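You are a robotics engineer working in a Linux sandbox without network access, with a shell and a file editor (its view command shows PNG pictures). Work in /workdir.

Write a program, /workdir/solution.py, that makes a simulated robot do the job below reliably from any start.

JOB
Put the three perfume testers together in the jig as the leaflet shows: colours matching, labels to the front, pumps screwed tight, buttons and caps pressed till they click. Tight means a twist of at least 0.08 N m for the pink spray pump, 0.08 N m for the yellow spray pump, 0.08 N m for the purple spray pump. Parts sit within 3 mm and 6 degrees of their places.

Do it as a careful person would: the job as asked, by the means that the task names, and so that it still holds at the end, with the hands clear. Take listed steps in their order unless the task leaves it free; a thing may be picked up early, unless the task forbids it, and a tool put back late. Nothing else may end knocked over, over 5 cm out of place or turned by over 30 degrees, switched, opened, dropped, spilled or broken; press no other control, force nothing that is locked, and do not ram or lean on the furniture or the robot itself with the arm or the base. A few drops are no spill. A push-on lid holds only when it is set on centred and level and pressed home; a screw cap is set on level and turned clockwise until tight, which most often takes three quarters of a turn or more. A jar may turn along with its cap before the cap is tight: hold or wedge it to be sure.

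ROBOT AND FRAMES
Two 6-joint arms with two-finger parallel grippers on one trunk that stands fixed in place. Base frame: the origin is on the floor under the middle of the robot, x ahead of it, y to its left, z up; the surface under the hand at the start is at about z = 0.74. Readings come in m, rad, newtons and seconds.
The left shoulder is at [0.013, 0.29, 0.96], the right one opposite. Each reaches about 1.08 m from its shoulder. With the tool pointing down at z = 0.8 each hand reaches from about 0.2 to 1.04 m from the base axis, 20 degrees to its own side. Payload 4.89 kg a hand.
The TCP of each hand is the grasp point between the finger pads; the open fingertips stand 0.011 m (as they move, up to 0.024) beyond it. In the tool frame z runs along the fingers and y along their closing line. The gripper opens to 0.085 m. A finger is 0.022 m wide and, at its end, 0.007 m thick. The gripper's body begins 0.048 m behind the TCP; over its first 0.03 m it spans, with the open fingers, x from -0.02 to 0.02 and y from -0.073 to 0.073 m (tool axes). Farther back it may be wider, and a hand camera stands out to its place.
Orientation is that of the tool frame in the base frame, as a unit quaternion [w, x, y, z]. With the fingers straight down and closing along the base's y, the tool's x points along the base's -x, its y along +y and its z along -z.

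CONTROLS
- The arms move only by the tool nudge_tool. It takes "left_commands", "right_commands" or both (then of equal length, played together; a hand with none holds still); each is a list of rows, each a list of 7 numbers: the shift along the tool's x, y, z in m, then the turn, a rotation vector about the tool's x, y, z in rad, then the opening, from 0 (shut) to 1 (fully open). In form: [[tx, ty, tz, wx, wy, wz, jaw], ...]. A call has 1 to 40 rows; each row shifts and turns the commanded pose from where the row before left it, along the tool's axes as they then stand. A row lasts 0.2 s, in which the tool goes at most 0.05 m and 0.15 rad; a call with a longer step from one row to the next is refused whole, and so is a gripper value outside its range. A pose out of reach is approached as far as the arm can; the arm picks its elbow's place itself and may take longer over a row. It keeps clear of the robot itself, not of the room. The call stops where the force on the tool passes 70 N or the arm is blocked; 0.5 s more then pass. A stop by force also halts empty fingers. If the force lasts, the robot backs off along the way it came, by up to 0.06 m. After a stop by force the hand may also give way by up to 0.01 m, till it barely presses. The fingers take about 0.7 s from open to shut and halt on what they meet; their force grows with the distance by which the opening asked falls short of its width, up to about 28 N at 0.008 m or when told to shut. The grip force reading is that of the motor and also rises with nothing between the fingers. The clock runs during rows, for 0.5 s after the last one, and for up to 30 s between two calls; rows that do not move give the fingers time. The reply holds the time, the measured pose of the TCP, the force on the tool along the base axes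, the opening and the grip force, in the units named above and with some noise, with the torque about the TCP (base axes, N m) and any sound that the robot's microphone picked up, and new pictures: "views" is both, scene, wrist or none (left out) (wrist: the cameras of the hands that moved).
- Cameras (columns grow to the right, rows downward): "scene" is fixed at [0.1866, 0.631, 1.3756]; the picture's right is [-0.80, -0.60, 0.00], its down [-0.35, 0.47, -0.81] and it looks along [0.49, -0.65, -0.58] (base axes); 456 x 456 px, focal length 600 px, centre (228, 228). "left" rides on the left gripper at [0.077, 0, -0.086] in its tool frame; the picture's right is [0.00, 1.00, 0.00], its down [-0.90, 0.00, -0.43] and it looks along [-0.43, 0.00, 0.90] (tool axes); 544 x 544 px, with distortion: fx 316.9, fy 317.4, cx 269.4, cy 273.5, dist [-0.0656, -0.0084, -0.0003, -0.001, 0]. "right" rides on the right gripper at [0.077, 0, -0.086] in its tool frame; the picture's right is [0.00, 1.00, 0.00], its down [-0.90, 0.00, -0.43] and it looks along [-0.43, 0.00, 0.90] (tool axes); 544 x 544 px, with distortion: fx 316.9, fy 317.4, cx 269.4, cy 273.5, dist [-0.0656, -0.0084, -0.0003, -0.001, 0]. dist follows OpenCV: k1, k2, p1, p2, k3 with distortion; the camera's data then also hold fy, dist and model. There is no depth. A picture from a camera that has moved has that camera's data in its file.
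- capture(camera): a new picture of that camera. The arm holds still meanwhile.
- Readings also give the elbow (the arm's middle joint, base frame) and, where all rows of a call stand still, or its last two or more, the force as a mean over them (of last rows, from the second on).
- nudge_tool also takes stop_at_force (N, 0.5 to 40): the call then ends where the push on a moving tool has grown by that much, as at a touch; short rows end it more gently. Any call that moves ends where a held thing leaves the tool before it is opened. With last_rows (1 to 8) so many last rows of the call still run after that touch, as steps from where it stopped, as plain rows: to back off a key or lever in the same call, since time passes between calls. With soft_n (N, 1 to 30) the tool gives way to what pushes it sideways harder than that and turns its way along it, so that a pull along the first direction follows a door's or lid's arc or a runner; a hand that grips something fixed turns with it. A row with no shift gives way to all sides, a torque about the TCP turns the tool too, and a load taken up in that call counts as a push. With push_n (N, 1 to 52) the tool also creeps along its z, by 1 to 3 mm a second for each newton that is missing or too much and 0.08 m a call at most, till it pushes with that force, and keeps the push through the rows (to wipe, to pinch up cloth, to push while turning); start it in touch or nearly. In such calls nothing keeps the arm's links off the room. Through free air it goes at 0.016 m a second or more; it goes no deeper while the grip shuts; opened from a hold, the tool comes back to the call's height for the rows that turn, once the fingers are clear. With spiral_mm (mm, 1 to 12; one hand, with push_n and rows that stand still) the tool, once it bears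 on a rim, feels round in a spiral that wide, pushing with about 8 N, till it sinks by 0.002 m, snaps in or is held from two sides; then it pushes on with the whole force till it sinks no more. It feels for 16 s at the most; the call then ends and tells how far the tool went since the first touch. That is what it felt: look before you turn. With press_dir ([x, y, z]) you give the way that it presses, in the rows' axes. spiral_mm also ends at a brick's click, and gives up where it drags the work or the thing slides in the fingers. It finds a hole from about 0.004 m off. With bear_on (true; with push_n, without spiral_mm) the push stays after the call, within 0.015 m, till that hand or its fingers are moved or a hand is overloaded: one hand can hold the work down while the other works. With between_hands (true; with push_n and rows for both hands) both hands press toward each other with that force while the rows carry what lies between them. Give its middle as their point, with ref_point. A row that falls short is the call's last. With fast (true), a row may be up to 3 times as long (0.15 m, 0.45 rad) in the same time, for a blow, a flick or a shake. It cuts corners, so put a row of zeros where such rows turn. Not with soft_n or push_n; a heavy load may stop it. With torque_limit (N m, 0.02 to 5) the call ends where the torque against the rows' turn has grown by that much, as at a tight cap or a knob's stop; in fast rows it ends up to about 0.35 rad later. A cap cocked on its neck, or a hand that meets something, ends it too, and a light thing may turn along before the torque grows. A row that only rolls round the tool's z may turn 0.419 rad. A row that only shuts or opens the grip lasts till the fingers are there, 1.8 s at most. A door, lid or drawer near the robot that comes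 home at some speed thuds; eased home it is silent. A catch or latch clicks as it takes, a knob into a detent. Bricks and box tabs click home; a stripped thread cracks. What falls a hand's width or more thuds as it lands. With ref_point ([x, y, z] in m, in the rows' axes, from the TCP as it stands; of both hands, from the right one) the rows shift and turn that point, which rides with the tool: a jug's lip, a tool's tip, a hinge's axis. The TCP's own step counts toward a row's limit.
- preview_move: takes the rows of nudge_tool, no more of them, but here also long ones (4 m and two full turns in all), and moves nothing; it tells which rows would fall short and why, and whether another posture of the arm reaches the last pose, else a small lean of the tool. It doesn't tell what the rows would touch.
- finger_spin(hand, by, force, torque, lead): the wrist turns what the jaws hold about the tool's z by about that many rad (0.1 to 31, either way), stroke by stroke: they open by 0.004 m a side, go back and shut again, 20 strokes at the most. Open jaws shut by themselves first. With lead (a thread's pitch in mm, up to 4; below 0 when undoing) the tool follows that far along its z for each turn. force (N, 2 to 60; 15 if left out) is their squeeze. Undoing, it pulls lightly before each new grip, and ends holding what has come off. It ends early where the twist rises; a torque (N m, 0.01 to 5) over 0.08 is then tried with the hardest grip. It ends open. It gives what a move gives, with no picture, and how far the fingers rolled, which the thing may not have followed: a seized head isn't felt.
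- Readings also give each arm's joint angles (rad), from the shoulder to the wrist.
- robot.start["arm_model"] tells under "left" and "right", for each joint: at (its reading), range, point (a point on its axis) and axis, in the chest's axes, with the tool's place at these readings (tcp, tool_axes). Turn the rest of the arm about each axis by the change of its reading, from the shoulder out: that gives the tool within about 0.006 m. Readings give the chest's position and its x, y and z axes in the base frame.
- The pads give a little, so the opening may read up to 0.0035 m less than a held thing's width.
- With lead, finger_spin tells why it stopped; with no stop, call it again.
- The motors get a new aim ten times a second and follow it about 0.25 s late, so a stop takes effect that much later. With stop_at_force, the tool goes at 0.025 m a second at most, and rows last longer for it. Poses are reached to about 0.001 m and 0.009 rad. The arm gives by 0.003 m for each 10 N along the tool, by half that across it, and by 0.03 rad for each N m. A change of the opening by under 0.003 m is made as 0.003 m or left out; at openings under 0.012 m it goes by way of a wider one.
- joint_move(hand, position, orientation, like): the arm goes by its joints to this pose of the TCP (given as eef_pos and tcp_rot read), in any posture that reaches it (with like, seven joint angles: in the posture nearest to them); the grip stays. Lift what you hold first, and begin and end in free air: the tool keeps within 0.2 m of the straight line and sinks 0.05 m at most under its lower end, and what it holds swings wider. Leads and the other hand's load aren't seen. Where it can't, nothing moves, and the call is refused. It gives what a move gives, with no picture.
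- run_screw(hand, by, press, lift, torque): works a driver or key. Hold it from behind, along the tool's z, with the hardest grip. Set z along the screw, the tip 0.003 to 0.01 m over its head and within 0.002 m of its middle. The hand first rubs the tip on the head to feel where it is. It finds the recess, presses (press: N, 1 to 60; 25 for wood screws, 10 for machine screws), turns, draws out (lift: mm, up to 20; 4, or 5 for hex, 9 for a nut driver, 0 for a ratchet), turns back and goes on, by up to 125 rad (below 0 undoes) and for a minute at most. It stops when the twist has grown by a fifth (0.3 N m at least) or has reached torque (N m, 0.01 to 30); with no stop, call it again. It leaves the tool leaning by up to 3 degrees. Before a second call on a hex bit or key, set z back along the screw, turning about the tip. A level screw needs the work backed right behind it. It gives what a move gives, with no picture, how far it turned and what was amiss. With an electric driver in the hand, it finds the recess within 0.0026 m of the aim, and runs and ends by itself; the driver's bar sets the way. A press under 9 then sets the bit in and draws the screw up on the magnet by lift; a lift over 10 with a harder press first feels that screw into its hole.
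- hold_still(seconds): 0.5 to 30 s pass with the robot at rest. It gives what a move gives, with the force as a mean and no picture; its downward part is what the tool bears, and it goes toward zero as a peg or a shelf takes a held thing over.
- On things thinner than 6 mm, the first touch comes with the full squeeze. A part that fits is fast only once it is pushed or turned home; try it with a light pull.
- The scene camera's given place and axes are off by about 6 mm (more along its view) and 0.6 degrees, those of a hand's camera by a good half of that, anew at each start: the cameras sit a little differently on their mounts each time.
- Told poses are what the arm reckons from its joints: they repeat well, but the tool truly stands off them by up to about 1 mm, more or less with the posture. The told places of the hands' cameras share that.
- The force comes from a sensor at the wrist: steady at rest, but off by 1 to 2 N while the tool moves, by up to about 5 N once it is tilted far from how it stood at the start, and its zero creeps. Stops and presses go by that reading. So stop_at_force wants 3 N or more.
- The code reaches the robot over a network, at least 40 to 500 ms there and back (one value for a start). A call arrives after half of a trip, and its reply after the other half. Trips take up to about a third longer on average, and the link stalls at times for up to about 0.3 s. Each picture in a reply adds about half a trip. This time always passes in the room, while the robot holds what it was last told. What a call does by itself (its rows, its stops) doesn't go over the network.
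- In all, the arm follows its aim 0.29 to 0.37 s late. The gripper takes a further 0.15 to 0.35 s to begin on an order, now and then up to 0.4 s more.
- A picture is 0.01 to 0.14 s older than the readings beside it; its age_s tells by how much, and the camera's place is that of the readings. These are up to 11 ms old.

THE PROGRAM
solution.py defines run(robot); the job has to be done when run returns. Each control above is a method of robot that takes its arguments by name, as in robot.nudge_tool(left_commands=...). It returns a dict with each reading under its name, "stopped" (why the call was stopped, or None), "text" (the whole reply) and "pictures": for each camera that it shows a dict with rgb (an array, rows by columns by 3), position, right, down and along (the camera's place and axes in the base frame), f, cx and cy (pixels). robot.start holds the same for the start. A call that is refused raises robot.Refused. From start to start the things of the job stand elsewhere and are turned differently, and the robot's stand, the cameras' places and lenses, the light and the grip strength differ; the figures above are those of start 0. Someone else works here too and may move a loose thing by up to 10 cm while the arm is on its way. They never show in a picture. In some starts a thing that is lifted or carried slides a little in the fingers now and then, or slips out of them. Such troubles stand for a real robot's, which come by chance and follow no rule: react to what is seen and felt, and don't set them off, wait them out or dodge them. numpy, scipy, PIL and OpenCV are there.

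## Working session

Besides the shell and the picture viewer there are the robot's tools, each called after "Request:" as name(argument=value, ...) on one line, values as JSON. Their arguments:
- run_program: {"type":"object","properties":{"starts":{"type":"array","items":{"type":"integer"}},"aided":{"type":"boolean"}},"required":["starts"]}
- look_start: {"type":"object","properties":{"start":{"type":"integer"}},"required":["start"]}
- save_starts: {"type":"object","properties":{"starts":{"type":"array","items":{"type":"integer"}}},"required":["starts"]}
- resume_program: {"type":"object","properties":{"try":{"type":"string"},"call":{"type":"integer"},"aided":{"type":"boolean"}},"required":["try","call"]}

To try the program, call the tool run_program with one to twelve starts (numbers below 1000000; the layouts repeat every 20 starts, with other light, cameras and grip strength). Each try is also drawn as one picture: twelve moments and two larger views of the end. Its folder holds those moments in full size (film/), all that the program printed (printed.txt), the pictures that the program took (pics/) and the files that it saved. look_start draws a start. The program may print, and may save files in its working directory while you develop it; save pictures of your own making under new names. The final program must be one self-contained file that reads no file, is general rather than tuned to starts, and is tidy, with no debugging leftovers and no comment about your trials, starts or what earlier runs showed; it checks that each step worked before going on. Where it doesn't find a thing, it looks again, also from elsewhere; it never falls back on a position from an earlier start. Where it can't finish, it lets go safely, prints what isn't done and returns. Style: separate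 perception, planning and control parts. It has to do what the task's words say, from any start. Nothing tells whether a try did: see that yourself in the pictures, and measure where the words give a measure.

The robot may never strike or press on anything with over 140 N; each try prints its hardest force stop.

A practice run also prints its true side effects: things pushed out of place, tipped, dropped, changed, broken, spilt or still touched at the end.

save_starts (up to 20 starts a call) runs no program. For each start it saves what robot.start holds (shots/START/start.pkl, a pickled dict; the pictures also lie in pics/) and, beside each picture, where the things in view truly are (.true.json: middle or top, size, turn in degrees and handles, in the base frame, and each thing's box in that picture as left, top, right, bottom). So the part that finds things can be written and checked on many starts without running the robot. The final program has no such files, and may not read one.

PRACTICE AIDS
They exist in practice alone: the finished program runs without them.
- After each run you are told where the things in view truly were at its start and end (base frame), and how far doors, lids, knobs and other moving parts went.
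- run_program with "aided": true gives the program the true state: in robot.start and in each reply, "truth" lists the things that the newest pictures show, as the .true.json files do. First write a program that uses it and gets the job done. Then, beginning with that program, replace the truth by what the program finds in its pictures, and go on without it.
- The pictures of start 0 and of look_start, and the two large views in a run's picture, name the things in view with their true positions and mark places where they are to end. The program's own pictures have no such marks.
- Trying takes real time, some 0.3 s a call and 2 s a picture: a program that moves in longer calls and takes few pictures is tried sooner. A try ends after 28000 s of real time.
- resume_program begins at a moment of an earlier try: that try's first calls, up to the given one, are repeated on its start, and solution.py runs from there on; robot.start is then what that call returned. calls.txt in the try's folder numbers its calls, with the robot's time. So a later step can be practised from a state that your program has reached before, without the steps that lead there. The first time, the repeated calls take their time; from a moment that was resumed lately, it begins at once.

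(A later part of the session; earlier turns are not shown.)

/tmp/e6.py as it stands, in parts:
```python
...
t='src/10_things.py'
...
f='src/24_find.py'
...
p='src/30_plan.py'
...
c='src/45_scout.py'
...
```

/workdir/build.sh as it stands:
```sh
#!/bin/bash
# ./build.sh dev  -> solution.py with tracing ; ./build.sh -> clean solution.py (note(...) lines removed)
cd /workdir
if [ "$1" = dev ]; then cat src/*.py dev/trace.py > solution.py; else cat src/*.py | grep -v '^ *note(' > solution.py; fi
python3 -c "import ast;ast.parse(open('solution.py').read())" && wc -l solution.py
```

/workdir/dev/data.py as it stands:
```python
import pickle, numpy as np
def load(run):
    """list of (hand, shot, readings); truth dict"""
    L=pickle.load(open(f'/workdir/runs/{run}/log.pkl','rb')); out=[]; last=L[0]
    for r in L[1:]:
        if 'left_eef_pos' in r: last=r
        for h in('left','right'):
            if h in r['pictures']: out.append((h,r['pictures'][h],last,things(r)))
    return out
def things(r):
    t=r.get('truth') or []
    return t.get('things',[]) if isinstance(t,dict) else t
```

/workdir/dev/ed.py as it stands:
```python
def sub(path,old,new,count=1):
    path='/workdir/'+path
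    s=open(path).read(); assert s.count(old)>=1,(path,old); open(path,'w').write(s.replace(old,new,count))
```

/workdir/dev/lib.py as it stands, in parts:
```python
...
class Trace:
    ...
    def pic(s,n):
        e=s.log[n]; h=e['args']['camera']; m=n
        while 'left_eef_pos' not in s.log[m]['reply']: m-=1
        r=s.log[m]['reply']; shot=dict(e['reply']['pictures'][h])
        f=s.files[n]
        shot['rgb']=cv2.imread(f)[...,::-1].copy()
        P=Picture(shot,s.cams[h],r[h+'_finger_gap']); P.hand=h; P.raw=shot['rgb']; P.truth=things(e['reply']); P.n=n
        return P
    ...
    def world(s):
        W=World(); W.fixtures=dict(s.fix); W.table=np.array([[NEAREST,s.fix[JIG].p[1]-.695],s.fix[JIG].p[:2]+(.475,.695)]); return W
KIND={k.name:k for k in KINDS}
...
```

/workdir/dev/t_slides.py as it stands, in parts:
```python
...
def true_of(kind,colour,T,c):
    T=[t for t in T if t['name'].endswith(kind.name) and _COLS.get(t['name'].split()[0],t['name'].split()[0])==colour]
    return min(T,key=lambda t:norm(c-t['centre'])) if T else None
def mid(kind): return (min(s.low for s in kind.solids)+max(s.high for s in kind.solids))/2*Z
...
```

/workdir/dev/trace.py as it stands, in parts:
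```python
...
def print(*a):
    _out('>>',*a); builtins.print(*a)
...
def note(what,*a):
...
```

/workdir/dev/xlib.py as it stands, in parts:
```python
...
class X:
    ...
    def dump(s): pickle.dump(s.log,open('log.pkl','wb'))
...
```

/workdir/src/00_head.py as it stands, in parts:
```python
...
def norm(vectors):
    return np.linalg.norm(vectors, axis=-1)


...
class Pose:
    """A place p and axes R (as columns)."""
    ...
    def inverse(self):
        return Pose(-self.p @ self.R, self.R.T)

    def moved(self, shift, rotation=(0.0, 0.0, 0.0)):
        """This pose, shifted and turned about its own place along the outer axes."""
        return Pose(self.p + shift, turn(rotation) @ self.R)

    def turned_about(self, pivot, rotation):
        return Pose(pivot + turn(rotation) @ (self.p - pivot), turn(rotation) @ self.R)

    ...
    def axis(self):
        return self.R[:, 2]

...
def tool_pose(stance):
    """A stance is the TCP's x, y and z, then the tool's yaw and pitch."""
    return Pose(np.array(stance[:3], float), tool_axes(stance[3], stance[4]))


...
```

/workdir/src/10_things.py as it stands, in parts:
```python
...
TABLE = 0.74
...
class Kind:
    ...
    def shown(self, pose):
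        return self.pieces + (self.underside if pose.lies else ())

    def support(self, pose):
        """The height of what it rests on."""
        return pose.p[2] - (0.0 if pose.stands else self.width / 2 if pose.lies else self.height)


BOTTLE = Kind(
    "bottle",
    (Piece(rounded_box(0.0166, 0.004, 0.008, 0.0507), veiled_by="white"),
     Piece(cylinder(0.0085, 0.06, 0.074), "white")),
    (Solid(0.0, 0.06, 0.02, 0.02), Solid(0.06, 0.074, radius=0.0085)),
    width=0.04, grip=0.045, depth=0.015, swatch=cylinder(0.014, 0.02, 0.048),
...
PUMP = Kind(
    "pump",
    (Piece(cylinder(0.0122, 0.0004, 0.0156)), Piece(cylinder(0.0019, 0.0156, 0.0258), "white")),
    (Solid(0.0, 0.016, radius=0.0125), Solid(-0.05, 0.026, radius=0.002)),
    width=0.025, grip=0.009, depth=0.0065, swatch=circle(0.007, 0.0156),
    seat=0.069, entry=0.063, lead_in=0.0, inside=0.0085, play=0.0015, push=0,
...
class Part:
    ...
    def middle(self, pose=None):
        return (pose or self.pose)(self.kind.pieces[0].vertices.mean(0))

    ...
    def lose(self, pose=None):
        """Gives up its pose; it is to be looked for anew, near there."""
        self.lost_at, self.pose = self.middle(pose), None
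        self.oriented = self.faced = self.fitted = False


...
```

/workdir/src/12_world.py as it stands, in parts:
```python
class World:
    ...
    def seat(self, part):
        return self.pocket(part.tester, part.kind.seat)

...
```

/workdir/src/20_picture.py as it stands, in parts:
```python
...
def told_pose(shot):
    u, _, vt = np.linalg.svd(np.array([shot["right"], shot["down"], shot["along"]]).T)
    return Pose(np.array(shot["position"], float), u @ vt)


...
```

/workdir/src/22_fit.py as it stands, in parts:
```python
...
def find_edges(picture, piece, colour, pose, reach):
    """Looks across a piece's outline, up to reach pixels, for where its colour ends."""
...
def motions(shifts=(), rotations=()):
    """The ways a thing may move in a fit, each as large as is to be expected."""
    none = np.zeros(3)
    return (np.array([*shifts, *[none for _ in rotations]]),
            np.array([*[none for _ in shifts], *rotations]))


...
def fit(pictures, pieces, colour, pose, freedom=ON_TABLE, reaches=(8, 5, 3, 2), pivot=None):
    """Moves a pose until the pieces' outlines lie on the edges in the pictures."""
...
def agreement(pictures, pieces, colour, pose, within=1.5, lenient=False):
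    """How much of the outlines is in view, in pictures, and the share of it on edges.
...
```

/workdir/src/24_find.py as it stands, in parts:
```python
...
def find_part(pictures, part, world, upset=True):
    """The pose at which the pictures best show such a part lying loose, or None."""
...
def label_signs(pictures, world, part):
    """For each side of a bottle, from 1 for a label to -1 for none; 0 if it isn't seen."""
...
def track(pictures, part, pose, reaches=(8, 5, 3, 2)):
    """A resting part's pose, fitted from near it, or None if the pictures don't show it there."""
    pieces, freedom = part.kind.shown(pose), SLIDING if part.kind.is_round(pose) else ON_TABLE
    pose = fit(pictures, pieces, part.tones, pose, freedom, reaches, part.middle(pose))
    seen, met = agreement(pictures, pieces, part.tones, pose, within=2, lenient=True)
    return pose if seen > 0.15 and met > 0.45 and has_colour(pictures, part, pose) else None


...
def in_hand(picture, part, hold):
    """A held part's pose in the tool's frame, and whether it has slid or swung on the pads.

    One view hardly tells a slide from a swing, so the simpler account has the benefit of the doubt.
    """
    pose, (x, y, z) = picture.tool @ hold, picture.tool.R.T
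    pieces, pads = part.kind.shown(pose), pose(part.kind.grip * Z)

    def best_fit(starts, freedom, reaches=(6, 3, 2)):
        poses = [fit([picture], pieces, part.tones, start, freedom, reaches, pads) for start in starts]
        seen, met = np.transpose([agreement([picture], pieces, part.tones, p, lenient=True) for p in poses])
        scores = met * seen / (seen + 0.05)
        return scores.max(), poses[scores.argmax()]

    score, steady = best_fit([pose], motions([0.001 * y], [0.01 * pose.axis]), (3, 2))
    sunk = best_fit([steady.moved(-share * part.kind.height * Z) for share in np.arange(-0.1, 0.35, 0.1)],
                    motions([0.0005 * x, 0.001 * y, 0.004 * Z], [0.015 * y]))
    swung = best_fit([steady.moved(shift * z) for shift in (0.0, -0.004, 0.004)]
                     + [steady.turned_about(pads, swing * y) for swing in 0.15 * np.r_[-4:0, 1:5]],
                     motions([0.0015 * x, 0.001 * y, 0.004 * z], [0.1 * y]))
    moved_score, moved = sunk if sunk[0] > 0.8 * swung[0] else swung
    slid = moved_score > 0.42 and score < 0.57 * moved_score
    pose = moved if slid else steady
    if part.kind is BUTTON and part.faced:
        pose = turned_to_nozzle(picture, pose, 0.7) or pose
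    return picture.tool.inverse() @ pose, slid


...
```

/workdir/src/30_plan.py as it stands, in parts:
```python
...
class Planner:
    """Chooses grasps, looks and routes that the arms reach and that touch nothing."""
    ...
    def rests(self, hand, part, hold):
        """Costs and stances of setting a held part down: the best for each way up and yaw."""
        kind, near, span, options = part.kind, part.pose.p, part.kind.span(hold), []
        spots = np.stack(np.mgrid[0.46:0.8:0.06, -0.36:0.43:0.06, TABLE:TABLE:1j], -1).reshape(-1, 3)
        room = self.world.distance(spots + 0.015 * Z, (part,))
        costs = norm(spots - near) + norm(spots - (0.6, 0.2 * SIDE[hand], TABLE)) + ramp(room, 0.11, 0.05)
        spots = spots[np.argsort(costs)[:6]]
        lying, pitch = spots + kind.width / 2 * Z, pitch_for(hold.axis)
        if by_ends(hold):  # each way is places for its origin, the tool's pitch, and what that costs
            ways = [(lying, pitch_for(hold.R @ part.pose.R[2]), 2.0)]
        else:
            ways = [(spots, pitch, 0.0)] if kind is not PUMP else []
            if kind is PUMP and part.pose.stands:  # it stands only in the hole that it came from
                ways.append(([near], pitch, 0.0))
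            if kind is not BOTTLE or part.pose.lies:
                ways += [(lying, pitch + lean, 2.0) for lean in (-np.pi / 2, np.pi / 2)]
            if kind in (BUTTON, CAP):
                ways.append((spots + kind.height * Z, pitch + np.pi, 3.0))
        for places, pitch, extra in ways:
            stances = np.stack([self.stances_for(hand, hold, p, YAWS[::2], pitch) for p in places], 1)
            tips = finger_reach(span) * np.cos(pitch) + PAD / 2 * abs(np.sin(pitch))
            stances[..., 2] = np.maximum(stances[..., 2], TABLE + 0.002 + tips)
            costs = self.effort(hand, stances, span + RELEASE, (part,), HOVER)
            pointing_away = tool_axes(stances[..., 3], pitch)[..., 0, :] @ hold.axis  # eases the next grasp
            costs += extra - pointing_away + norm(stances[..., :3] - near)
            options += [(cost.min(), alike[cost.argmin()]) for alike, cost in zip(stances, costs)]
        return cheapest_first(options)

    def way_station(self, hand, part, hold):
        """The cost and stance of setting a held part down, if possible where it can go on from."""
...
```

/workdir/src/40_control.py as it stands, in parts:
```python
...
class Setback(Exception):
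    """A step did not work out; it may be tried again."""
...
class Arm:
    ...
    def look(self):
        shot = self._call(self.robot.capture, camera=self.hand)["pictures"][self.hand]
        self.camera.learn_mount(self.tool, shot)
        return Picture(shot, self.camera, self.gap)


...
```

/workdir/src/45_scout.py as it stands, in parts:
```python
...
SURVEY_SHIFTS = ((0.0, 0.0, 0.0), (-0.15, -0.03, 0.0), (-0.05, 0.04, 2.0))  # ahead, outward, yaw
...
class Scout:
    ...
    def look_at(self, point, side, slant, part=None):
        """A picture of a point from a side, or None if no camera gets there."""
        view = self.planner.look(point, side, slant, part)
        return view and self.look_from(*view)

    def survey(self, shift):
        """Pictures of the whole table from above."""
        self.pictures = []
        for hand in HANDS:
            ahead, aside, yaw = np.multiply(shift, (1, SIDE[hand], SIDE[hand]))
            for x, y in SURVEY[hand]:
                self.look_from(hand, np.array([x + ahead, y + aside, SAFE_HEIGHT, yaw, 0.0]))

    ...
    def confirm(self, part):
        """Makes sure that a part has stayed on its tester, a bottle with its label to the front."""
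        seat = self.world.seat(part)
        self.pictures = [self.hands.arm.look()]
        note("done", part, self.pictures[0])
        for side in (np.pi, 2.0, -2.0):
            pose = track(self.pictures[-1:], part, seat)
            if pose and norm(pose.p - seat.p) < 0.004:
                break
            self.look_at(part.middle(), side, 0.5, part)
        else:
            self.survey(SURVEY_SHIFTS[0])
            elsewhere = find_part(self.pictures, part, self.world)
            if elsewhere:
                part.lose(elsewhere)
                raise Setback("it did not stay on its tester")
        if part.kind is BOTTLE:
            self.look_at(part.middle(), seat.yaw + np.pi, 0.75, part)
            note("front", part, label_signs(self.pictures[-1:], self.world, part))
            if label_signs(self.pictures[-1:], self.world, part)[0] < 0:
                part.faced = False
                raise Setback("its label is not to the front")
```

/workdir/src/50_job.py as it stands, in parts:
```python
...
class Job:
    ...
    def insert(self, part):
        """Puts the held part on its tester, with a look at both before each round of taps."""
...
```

View /workdir/v/a.png

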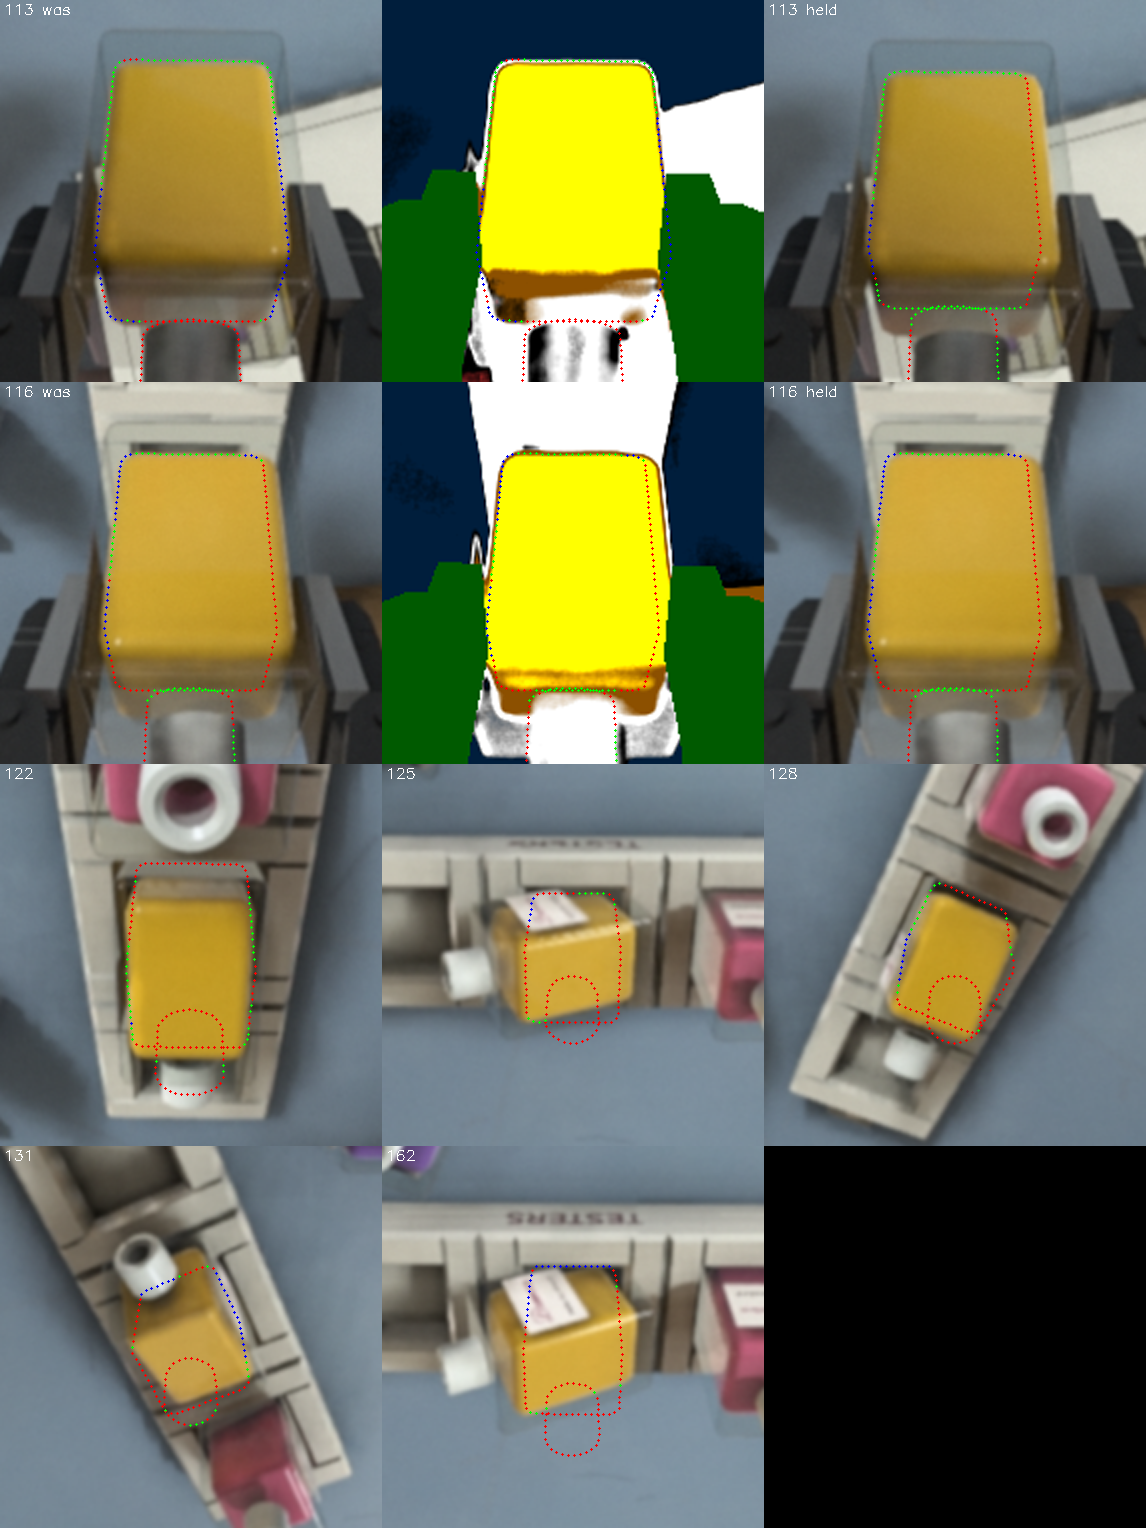

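```bash
cd /workdir; grep -h " front " runs/01[6-9]*/out.txt runs/02*/out.txt | sed 's/.*\[ *//' | awk '{printf "%.1f\n",$1}' | sort | uniq -c | tr '\n' ';'; echo; cat > dev/t_confirm.py <<'EOF'
exec(open('dev/lib.py').read())
import collections
C=collections.defaultdict(list)
for run in sorted(os.path.basename(d) for d in glob.glob('runs/01[789]_*')+glob.glob('runs/02?_*')):
    T=Trace(run); W=T.world()
    for nt in T.notes:
        if nt[1]!='done': continue
        part=W.part(KIND[nt[2]],nt[3]); P=T.pic(nt[0]); seat=W.seat(part)
        pose=track([P],part,seat)
        pieces=part.kind.shown(seat)
        a=agreement([P],pieces,part.tones,pose or seat,within=2,lenient=True)
        C[nt[2]].append((run,nt[3],pose is not None and norm(pose.p-seat.p)<.004,a[0],a[1],pose and norm(pose.p-seat.p)))
for k,L in C.items():
    print(k,len(L),'first look fails:',[(r[0],r[1],round(r[3],2),round(r[4],2)) for r in L if not r[2]])
    ok=[r for r in L if r[2]]
    print('   met',np.percentile([r[4] for r in ok],[0,2,10,50]).round(2),'off',np.percentile([r[5] for r in ok],[50,90,100]).round(4))
EOF
python3 dev/t_confirm.py
```

```text
      1 0.1;      4 0.4;      8 0.5;     64 0.6;     58 0.7;     28 0.8;
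bottle 148 first look fails: [('021_start144', 'yellow', np.float64(0.83), np.float64(0.53))]
   met [0.69 0.72 0.74 0.82] off [0.0006 0.001  0.0015]
pump 146 first look fails: []
   met [0.86 0.87 0.9  0.96] off [0.0005 0.001  0.0017]
button 146 first look fails: []
   met [0.9  0.96 0.97 1.  ] off [0.0005 0.0009 0.0016]
cap 143 first look fails: []
   met [0.68 0.77 0.8  0.98] off [0.0008 0.0019 0.0029]
```

```bash
cd /workdir; cat > dev/t_inhand2.py <<'EOF'
exec(open('dev/lib.py').read())
from t_slides import true_of, mid
import collections
CACHE='/tmp/holds2.pkl'
cases=[]
for run in sorted(os.path.basename(os.path.dirname(f)) for f in glob.glob('/workdir/runs/01[2-9]_*/trace.pkl')+glob.glob('/workdir/runs/02?_*/trace.pkl')):
    T=Trace(run); ok=False
    for nt in T.notes:
        if nt[1] not in('shut','was','held'): continue
        kind=KIND[nt[2]]; part=Part(kind,nt[3]); e=T.log[nt[0]]
        if e['call']!='capture': continue
        tool=told_pose(e['reply']['pictures'][e['args']['camera']])@T.cams[e['args']['camera']].mount.inverse()
        hold=Pose(*nt[5][0]); c=(tool@hold)(mid(kind)); t=true_of(kind,part.colour,things(e['reply']),c)
        if t is None: continue
        d=np.array(t['centre'])-c; tl=np.degrees(np.arccos(np.clip((tool@hold).axis[2],-1,1)))-t['tilt']
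        if nt[1]=='shut': ok=True
        elif nt[1]=='held': ok=ok and norm(d)<0.0035 and abs(tl)<4
        elif ok:
            P=T.pic(nt[0]); P.truth=None
            picture=P; pose,(x,y,z)=picture.tool@hold,picture.tool.R.T
            pieces,pads=kind.shown(pose),pose(kind.grip*Z)
            def sc(p,pcs):
                seen,met=agreement([picture],pcs,part.tones,p,lenient=True); return met*seen/(seen+.05)
            steady=fit([picture],pieces,part.tones,pose,motions([0.001*y],[0.01*pose.axis]),(3,2),pads)
            cases.append(dict(run=run,n=nt[0],kind=nt[2],col=nt[3],hold=(hold.p,hold.R),t=t,d=norm(d),tl=tl,s=sc(steady,pieces),s0=sc(steady,pieces[:1])))
pickle.dump(cases,open(CACHE,'wb'))
for k in KIND:
    L=[c for c in cases if c['kind']==k]
    still=[c for c in L if c['d']<.0025 and abs(c['tl'])<2]; real=[c for c in L if c['d']>.0035 or abs(c['tl'])>2.5]
    print(k,len(still),'all pieces',np.percentile([c['s'] for c in still],[0,1,5,25,50]).round(2),'main',np.percentile([c['s0'] for c in still],[0,1,5,25,50]).round(2))
    print('   real',[(c['run'][:3]+'_'+c['run'][9:],c['n'],round(c['d']*1000),round(c['tl']),round(c['s'],2),round(c['s0'],2)) for c in real])
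EOF
python3 dev/t_inhand2.py 2>&1 | sed 's/np.float64//g'
```

```text
bottle 434 all pieces [0.25 0.34 0.44 0.66 0.75] main [0.1  0.17 0.23 0.5  0.64]
   real [('012_13', 152, 1, -3, (0.56), (0.56)), ('012_13', 210, 2, -9, (0.28), (0.44)), ('014_25', 104, 4, -29, (0.15), (0.08)), ('015_34', 123, 27, -1, (0.02), (0.0)), ('015_34', 198, 6, 0, (0.24), (0.17)), ('017_48', 109, 7, 0, (0.33), (0.36)), ('017_49', 95, 4, 0, (0.32), (0.27)), ('017_49', 128, 6, -1, (0.32), (0.3)), ('017_50', 156, 4, 0, (0.66), (0.38)), ('018_63', 174, 26, 0, (0.19), (0.2)), ('018_70', 126, 5, 0, (0.3), (0.28)), ('019_90', 89, 10, 0, (0.32), (0.24))]
pump 444 all pieces [0.39 0.43 0.65 0.84 0.89] main [0.17 0.51 0.79 0.85 0.87]
   real [('016_36', 204, 5, 13, (0.52), (0.67)), ('021_144', 262, 2, -4, (0.7), (0.83)), ('021_144', 284, 4, -12, (0.19), (0.51)), ('021_144', 318, 5, -2, (0.33), (0.0))]
button 387 all pieces [0.   0.07 0.47 0.71 0.8 ] main [0.   0.07 0.47 0.71 0.8 ]
   real [('012_15', 256, 0, -91, (0.09), (0.09)), ('012_15', 384, 1, -89, (0.14), (0.14)), ('012_15', 576, 1, -90, (0.37), (0.37)), ('014_23', 305, 4, 0, (0.0), (0.0)), ('015_32', 627, 2, -3, (0.0), (0.0)), ('019_77', 350, 1, -3, (0.89), (0.89))]
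cap 409 all pieces [0.12 0.21 0.65 0.87 0.9 ] main [0.12 0.21 0.65 0.87 0.9 ]
   real [('014_24', 321, 0, -4, (0.91), (0.91)), ('015_32', 727, 1, 3, (0.56), (0.56)), ('015_32', 730, 2, -3, (0.47), (0.47)), ('015_34', 628, 2, -5, (0.85), (0.85)), ('017_41', 348, 1, -3, (0.47), (0.47)), ('017_46', 332, 10, -2, (0.18), (0.18)), ('017_50', 431, 5, -23, (0.26), (0.26)), ('017_50', 505, 2, -4, (0.46), (0.46)), ('018_52', 410, 2, -3, (0.88), (0.88)), ('018_52', 413, 1, -3, (0.84), (0.84)), ('018_66', 332, 2, -5, (0.51), (0.51)), ('018_66', 409, 2, -3, (0.39), (0.39)), ('018_66', 412, 1, -4, (0.9), (0.9)), ('019_61', 366, 2, -6, (0.27), (0.27)), ('019_61', 369, 2, -3, (0.73), (0.73)), ('019_61', 436, 2, -3, (0.44), (0.44))]
```

```bash
cd /workdir; cat > dev/t_inhand3.py <<'EOF'
exec(open('dev/lib.py').read())
from t_slides import mid
from multiprocessing import Pool
from itertools import groupby
cases=pickle.load(open('/tmp/holds2.pkl','rb'))
def one(L):
    T=Trace(L[0]['run']); out=[]
    for c in L:
        picture=T.pic(c['n']); part=Part(KIND[c['kind']],c['col']); hold=Pose(*c['hold'])
        pose,(x,y,z)=picture.tool@hold,picture.tool.R.T
        pieces,pads=part.kind.shown(pose),pose(part.kind.grip*Z)
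        def info(p):
            E=[find_edges(picture,pc,part.tones,p,3) for pc in pieces]
            return dict(e=norm(p(mid(part.kind))-c['t']['centre']),tl=np.degrees(np.arccos(np.clip(p.axis[2],-1,1)))-c['t']['tilt'],
              st=np.array([(e.seen.mean(),e.merged.mean(),(e.found&(abs(e.offsets)<1.5)).mean()) for e in E]))
        steady=fit([picture],pieces,part.tones,pose,motions([0.001*y],[0.01*pose.axis]),(3,2),pads)
        sunk=[fit([picture],pieces,part.tones,steady.moved(-s*part.kind.height*Z),motions([0.0005*x,0.001*y,0.004*Z],[0.015*y]),(6,3,2),pads) for s in np.arange(-0.1,0.35,0.1)]
        swung=[fit([picture],pieces,part.tones,s,motions([0.0015*x,0.001*y,0.004*z],[0.1*y]),(6,3,2),pads) for s in [steady.moved(s*z) for s in (0,-.004,.004)]+[steady.turned_about(pads,s*y) for s in .15*np.r_[-4:0,1:5]]]
        out.append(dict(c,steady=info(steady),sunk=[info(p) for p in sunk],swung=[info(p) for p in swung]))
    return out
with Pool(2) as p: R=sum(p.map(one,[list(g) for _,g in groupby(cases,key=lambda c:c['run'])]),[])
pickle.dump(R,open('/tmp/holds3.pkl','wb')); print(len(R))
EOF
time python3 dev/t_inhand3.py
cat > dev/t_rules.py <<'EOF'
import pickle,numpy as np
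R=pickle.load(open('/tmp/holds3.pkl','rb'))
def sc(h,len_=1,pcs=slice(None)):
    st=h['st'][pcs]; seen=st[:,0]-len_*st[:,1]
    return st[:,2].sum()/max(seen.sum(),1e-9)*seen.max()/(seen.max()+.05)
def base(c,f):
    s=f(c['steady']); a=max(c['sunk'],key=f); b=max(c['swung'],key=f)
    m=a if f(a)>.8*f(b) else b
    return s,f(m),m
def show(name,rule,kinds=('bottle','pump','button','cap')):
    print('==',name)
    for k in kinds:
        o=[]
        for c in R:
            if c['kind']!=k or abs(c['tl'])>60: continue
            h=rule(c); slid=h is not c['steady']
            if h['e']>.0035 or abs(h['tl'])>5: o.append(f"{c['run'][:3]}_{c['run'][9:]}/{c['n']}{'S' if slid else ''}:{c['d']*1000:.0f}>{h['e']*1000:.0f}/{h['tl']:.0f}")
        print('  ',k,sum(rule(c) is not c['steady'] for c in R if c['kind']==k),' '.join(o))
def now(c,f=sc):
    s,ms,m=base(c,f); return m if ms>.42 and s<.57*ms else c['steady']
if __name__=='__main__':
    show('now',now)
    show('strict',lambda c:now(c,lambda h:sc(h,0)))
    show('half',lambda c:now(c,lambda h:sc(h,.5)))
    show('main',lambda c:now(c,lambda h:sc(h,1,slice(0,1))))
    def both(c):
        m=now(c); f=lambda h:h['st'][0,2]
        return m if f(m)>1.2*f(c['steady']) else c['steady']
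    show('now+main gains',both)
EOF
python3 dev/t_rules.py
```

```text
1731
== now
   bottle 19 015_34/123S:27>5/2 017_50/156:4>4/0 021_144/113S:2>12/2
   pump 3 016_36/204:5>5/13 021_144/318S:5>4/-1
   button 11 015_32/463S:2>4/-16
   cap 19 
== strict
   bottle 18 015_34/123S:27>5/2 017_50/156:4>4/0
   pump 3 016_36/204:5>5/13 021_144/318S:5>4/-1
   button 11 015_32/463S:2>4/-16
   cap 19 
== half
   bottle 19 015_34/123S:27>5/2 017_50/156:4>4/0 021_144/113S:2>12/2
   pump 3 016_36/204:5>5/13 021_144/318S:5>4/-1
   button 11 015_32/463S:2>4/-16
   cap 19 
== main
   bottle 37 012_1/113S:2>18/1 012_13/210S:2>3/-5 012_15/113S:1>14/1 012_17/115S:1>15/1 012_5/118S:1>14/1 015_34/123S:27>5/2 015_34/269S:1>15/0 016_37/148S:1>16/1 017_50/156:4>4/0 018_57/143S:1>16/1 018_58/174S:1>13/1 018_59/177S:2>16/0 018_63/174S:26>6/1 019_61/147S:1>15/1 019_75/150S:1>15/0 021_104/138S:1>17/0 021_164/166S:1>18/0
   pump 3 016_36/204:5>5/13 021_144/284:4>4/-12 021_144/318S:5>4/-1
   button 11 015_32/463S:2>4/-16
   cap 19 
== now+main gains
   bottle 17 015_34/123S:27>5/2 017_50/156:4>4/0 021_144/113S:2>12/2
   pump 3 016_36/204:5>5/13 021_144/318S:5>4/-1
   button 11 015_32/463S:2>4/-16
   cap 19 
real	1m22.969s
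user	2m30.336s
sys	0m1.666s
```

```bash
cd /workdir; cat > dev/t_rules2.py <<'EOF'
import sys; sys.path.insert(0,'dev')
from t_rules import *
for name,f in(('now',sc),('strict',lambda h:sc(h,0))):
  print('==',name)
  for k in('bottle','pump','button','cap'):
    bad=[];good=[]
    for c in R:
        if c['kind']!=k or abs(c['tl'])>60: continue
        s,ms,m=base(c,f); fam='k' if any(m is h for h in c['sunk']) else 'w'
        cost=lambda h:max(h['e']/.0035,abs(h['tl'])/5)
        tag=f"{s/max(ms,1e-6):.2f}({ms:.2f}{fam} {m['e']*1000:.0f}/{m['tl']:.0f})"
        if cost(c['steady'])<1 and cost(m)>1.3 and ms>.35: bad.append((s/ms,tag))
        if cost(c['steady'])>1 and cost(m)<cost(c['steady']): good.append((-s/ms,tag))
    print(k,'wrong alternatives',len(bad),' '.join(t for _,t in sorted(bad)[:7]))
    print(k,'real              ',len(good),' '.join(t for _,t in sorted(good)[:12]))
EOF
python3 dev/t_rules2.py
```

```text
== now
bottle wrong alternatives 4 0.50(0.73w 12/2) 0.66(0.48w 3/13) 0.82(0.41w 5/12) 0.83(0.42k 8/0)
bottle real               11 0.97(0.68k 3/1) 0.45(0.74k 2/1) 0.41(0.79k 2/1) 0.37(0.87k 1/-1) 0.37(0.86k 1/0) 0.36(0.85k 1/1) 0.33(0.86k 2/-2) 0.28(0.86k 2/0) 0.21(0.90w 1/-1) 0.16(0.95w 1/1) 0.03(0.58k 5/2)
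pump wrong alternatives 1 0.82(0.92w 2/7)
pump real               3 0.75(0.69w 1/-3) 0.45(0.73k 4/-1) 0.35(0.54w 2/-1)
button wrong alternatives 9 0.57(0.92w 4/-16) 0.57(0.55w 4/35) 0.60(0.79w 5/-13) 0.71(0.54w 2/42) 0.71(0.92w 5/-19) 0.71(0.72w 4/14) 0.76(0.71w 5/5)
button real               1 0.00(0.44k 1/0)
cap wrong alternatives 5 0.66(0.83w 6/7) 0.68(0.82w 4/7) 0.71(0.83w 4/8) 0.76(0.84w 5/6) 0.79(0.84w 5/7)
cap real               3 0.35(0.78k 2/-3) 0.28(0.91w 2/-1) 0.20(0.91k 1/-1)
== strict
bottle wrong alternatives 3 0.65(0.38k 5/2) 0.72(0.39k 8/0) 0.74(0.40w 5/12)
bottle real               11 0.97(0.68k 3/1) 0.36(0.55k 2/1) 0.35(0.84k 1/0) 0.33(0.70k 2/-2) 0.32(0.85k 1/1) 0.32(0.85k 1/-1) 0.29(0.57k 2/1) 0.25(0.85k 2/0) 0.19(0.89w 1/-1) 0.11(0.94w 1/1) 0.03(0.58k 5/2)
pump wrong alternatives 0 
pump real               3 0.64(0.68w 1/-3) 0.52(0.60k 4/-1) 0.35(0.54w 2/-1)
button wrong alternatives 9 0.57(0.92w 4/-16) 0.57(0.55w 4/35) 0.60(0.79w 5/-13) 0.65(0.72w 4/14) 0.69(0.71w 5/5) 0.71(0.54w 4/25) 0.71(0.92w 5/-19)
button real               1 0.00(0.44k 1/0)
cap wrong alternatives 5 0.64(0.81w 6/7) 0.69(0.81w 4/7) 0.71(0.83w 4/8) 0.77(0.83w 5/6) 0.80(0.83w 5/7)
cap real               3 0.35(0.72k 2/-3) 0.21(0.91w 2/-1) 0.16(0.91k 1/-1)
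```

```bash
cd /workdir; python3 - <<'EOF'
import sys; sys.path.insert(0,'dev')
from ed import sub
sub('src/24_find.py',"agreement([picture], pieces, part.tones, p, lenient=True) for p in poses","agreement([picture], pieces, part.tones, p) for p in poses")
sub('src/24_find.py',"score < 0.57 * moved_score","score < 0.53 * moved_score")
sub('src/45_scout.py','''        for side in (np.pi, 2.0, -2.0):
            pose = track(self.pictures[-1:], part, seat)
            if pose and norm(pose.p - seat.p) < 0.004:
                break
            self.look_at(part.middle(), side, 0.5, part)
        else:
            self.survey(SURVEY_SHIFTS[0])
            elsewhere = find_part(self.pictures, part, self.world)
            if elsewhere:
                part.lose(elsewhere)
                raise Setback("it did not stay on its tester")
        if part.kind is BOTTLE:
            self.look_at(part.middle(), seat.yaw + np.pi, 0.75, part)
            note("front", part, label_signs(self.pictures[-1:], self.world, part))
            if label_signs(self.pictures[-1:], self.world, part)[0] < 0:
''','''        for side in (None, np.pi, 2.0, -2.0):
            picture = self.look_at(part.middle(), side, 0.5, part) if side else self.pictures[0]
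            pose = picture and track([picture], part, seat)
            if pose and norm(pose.p - seat.p) < 0.004:
                break
        else:
            part.lose()
            raise Setback("it did not stay on its tester")
        if part.kind is BOTTLE and self.look_at(part.middle(), seat.yaw + np.pi, 0.75, part):
            note("front", part, label_signs(self.pictures[-1:], self.world, part))
            if label_signs(self.pictures[-1:], self.world, part)[0] < 0.15:
''')
sub('src/30_plan.py','''            ways = [(spots, pitch, 0.0)] if kind is not PUMP else []
            if kind is PUMP and part.pose.stands:  # it stands only in the hole that it came from
''','''            ways = [(spots - kind.lowest * Z, pitch, 20.0 if kind is PUMP else 0.0)]
            if kind is PUMP and part.pose.stands:  # it stays upright only in the hole that it came from
''')
sub('src/30_plan.py','''            stances[..., 2] = np.maximum(stances[..., 2], TABLE + 0.002 + tips)
''','''            level = kind.support(tool_pose(stances[0, 0]) @ hold)
            stances[..., 2] = np.maximum(stances[..., 2], level + 0.003 + tips)
''')
EOF
./build.sh dev; python3 - <<'EOF'
exec(open('dev/lib.py').read())
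T=Trace('021_start144'); W=T.world(); pl=Planner(W)
for p in W.parts[:3]: p.pose=W.seat(p); p.fitted=True
part=W.part(PUMP,'yellow')
for nt in T.notes:
    if nt[1]=='held' and nt[2:4]==('pump','yellow') and nt[0]<400:
        part.pose=Pose(*nt[4]); hold=Pose(*nt[5][0]); c,s=pl.way_station('right',part,hold)
        print(nt[0],hold.p*1000,round(c,2),s)
EOF
cat dev/t_rand.py | head -5; python3 dev/t_rand.py 1 30 | tail -8; ls dev; sed -n 1,40p dev/x_slip.py
```

```text
1884 solution.py
227 [ 0.0452 -0.3031 26.1531] 1.69 [ 0.8762 -0.3316  0.829   0.     -0.002 ]
230 [ 0.0452 -0.2674 26.1531] 1.69 [ 0.8762 -0.3317  0.829   0.     -0.002 ]
249 [ 0.0452 -0.2382 26.1531] 1.69 [ 0.8762 -0.3317  0.829   0.     -0.002 ]
262 [ 0.0452 -0.2422 26.1531] 1.69 [ 0.8762 -0.3317  0.829   0.     -0.002 ]
284 [ 0.2364 -0.2629 26.4991] 2.04 [ 0.8712 -0.3317  0.8307 -0.     -0.1982]
287 [ 0.2364 -0.2357 26.4991] 2.04 [ 0.8712 -0.3317  0.8307  0.     -0.1982]
318 [-0.1444 -0.2159 24.4342] 2.04 [ 0.8712 -0.3317  0.8307  0.     -0.2001]
321 [-0.1444 -0.24   24.4342] 2.04 [ 0.8712 -0.3317  0.8307  0.     -0.2001]
exec(open('dev/lib.py').read())
import collections,time
CACHE='/tmp/layouts.pkl'
if not os.path.exists(CACHE):
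    L={}
bottle [-0.1828 -0.1029] [0.2715 0.4785] [0.0448 0.0469 0.048  0.0484 0.0497]
button [-0.1441 -0.3251] [ 0.0966 -0.0774] [0.0249 0.0279 0.0279 0.0287 0.0305]
cap [-0.1417  0.0513] [0.1347 0.4326] [0.0353 0.0412 0.0421 0.0436 0.044 ]
[(('bottle', 'direct'), 90), (('button', 'direct'), 90), (('cap', 'detour'), 7), (('cap', 'direct'), 83), (('ends', 1), 1), (('ends', 2), 50), (('nozzle off', 0, 'pitch', 0), 86), (('nozzle off', 0, 'pitch', 1), 1), (('nozzle off', 1, 'pitch', 0), 3), (('pump', 'direct'), 90), (('sides', 3), 7), (('sides', 4), 83)] 87
data.py
e1.py
e2.py
e3.py
e4.py
e5.py
e6.py
e7.py
ed.py
jigfit.py
lib.py
t_a.py
t_aim.py
t_b.py
t_bias.py
t_bias2.py
t_c.py
t_cal.py
t_chain.py
t_colour.py
t_confirm.py
t_diff.py
t_dims.py
t_done.py
t_drop.py
t_fix.py
t_hem.py
t_hold.py
t_inhand.py
t_inhand2.py
t_inhand3.py
t_leaflet.py
t_mask.py
t_moves.py
t_noz.py
t_noz2.py
t_noz3.py
t_noz4.py
t_noz5.py
t_parts.py
t_plan.py
t_rand.py
t_refind.py
t_rel.py
t_rules.py
t_rules2.py
t_slides.py
t_survey.py
t_table.py
t_taps.py
t_tmp.py
t_yaw.py
taps.py
trace.py
vlib.py
x_drop.py
x_slip.py
x_slip2.py
xlib.py

# deliberate drops, to practise the recovery
_pick=Job.pick; _R={}
def _pick_drop(self,part,grasp):
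    rng=_R.setdefault('rng',np.random.default_rng(int(abs(self.hands.arm.reply['left_eef_pos'][0])*1e5)))
    _pick(self,part,grasp)
    if part in _R or rng.uniform()>_SHARE[part.kind.name]: _R[part]=1; return
    _R[part]=1; hands=self.hands; arm=hands.arm; span=part.kind.span(hands.hold)
    a=rng.uniform(0,6.28); d=rng.choice([0.004,0.012,0.025]); st=arm.stance+[d*np.cos(a),d*np.sin(a),0.003,0,0]
    if self.planner.clearance(arm.hand,st[None],span+0.02,(part,))[0]<0.005: st=raised(arm.stance,0.003); d=0.004
    arm.opening=span+0.012; arm.move(st,step=d/5+1e-4,rest=2); arm.set_opening(span-SQUEEZE)
    arm.look(); T=[t for t in _S['truth'] if t['name'].endswith(part.kind.name) and _COLS.get(t['name'].split()[0],t['name'].split()[0])==part.colour]
    _out('DROPPED',part,d,[(t['centre'],t['tilt'],t['yaw']) for t in T if norm((np.array(t['centre'])-arm.tool.p)[:2])<0.12])
    hands.check_grip()
Job.pick=_pick_drop
_SHARE={'bottle':0.6,'pump':0.7,'button':0.6,'cap':0.5}
```

```bash
cd /workdir; python3 - <<'EOF'
import sys; sys.path.insert(0,'dev')
from ed import sub
sub('src/45_scout.py','''        self.pictures = [self.hands.arm.look()]
        note("done", part, self.pictures[0])
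        for side in (None, np.pi, 2.0, -2.0):
            picture = self.look_at(part.middle(), side, 0.5, part) if side else self.pictures[0]
''','''        for side in (None, np.pi, 2.0, -2.0):
            picture = self.look_at(part.middle(), side, 0.5, part) if side else self.hands.arm.look()
            note("done", part, picture)
''')
EOF
./build.sh dev; cat > dev/digest.py <<'EOF'
"""python3 dev/digest.py RUN : near misses in an aided run"""
import sys,glob,re
for f in sorted(glob.glob(f'runs/{sys.argv[1]}_start*/out.txt')):
    o=[]
    for l in open(f):
        m=re.match(r'\[(\d+) \d+s\] (\w+) (\w+) (\w+) .*?err \[\s*(\S+)\s+(\S+)\s+(\S+)\s*\] tilt (\S+)/(\S+?)[ \]\n](?:dyaw (-?\d+))?',l)
        if m:
            e=sum(float(x)**2 for x in m.group(5,6,7))**.5; t=abs(float(m[8])-float(m[9])); dy=abs(int(m[10] or 0))
            slid=m[2]=='held' and l.strip().endswith('True')
            if slid or (m[2] in('held','last','done') and (e>3.2 or t>4)) or (m[2]=='done' and dy>5 and m[4] in('bottle','button')):
                o.append(f"{m[1]}:{m[2]} {m[3][:2]} {m[4]} e{e:.0f} t{t:.0f} y{dy}{' SLID' if slid else ''}")
        elif 'Traceback' in l or '   !' in l and 'preview' not in l: o.append(l.strip()[:110])
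    if o: print(f.split('/')[1][9:],'; '.join(o))
EOF
python3 dev/digest.py 021 | cut -c1-400
```

```text
1883 solution.py
104 [169 330s]    ! finger_spin ['stopped: the twist at the wrist rose to the torque asked for']; [195 430s]    ! finger_spin ['stopped: the twist at the wrist rose to the torque asked for']; [219 524s]    ! finger_spin ['stopped: the twist at the wrist rose to the torque asked for']
124 112:held ye bottle e4 t0 y0; [172 319s]    ! finger_spin ['stopped: the twist at the wrist rose to the torque asked for']; [195 412s]    ! finger_spin ['stopped: the twist at the wrist rose to the torque asked for']; [218 504s]    ! finger_spin ['stopped: the twist at the wrist rose to the torque asked for']
144 113:held ye bottle e12 t2 y0 SLID; 116:held ye bottle e14 t1 y0; 122:done ye bottle e12 t67 y0; [212 391s]    ! finger_spin ['stopped: the twist at the wrist rose to the torque asked for']; 284:held ye pump e2 t1 y0 SLID; 318:held ye pump e4 t1 y0 SLID; 321:held ye pump e4 t1 y0; [532 988s]    ! finger_spin ['stopped: the twist at the wrist rose to the torque asked for']
164 [195 339s]    ! finger_spin ['stopped: the twist at the wrist rose to the torque asked for']; [223 436s]    ! finger_spin ['stopped: the twist at the wrist rose to the torque asked for']; [246 523s]    ! finger_spin ['stopped: the twist at the wrist rose to the torque asked for']
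```

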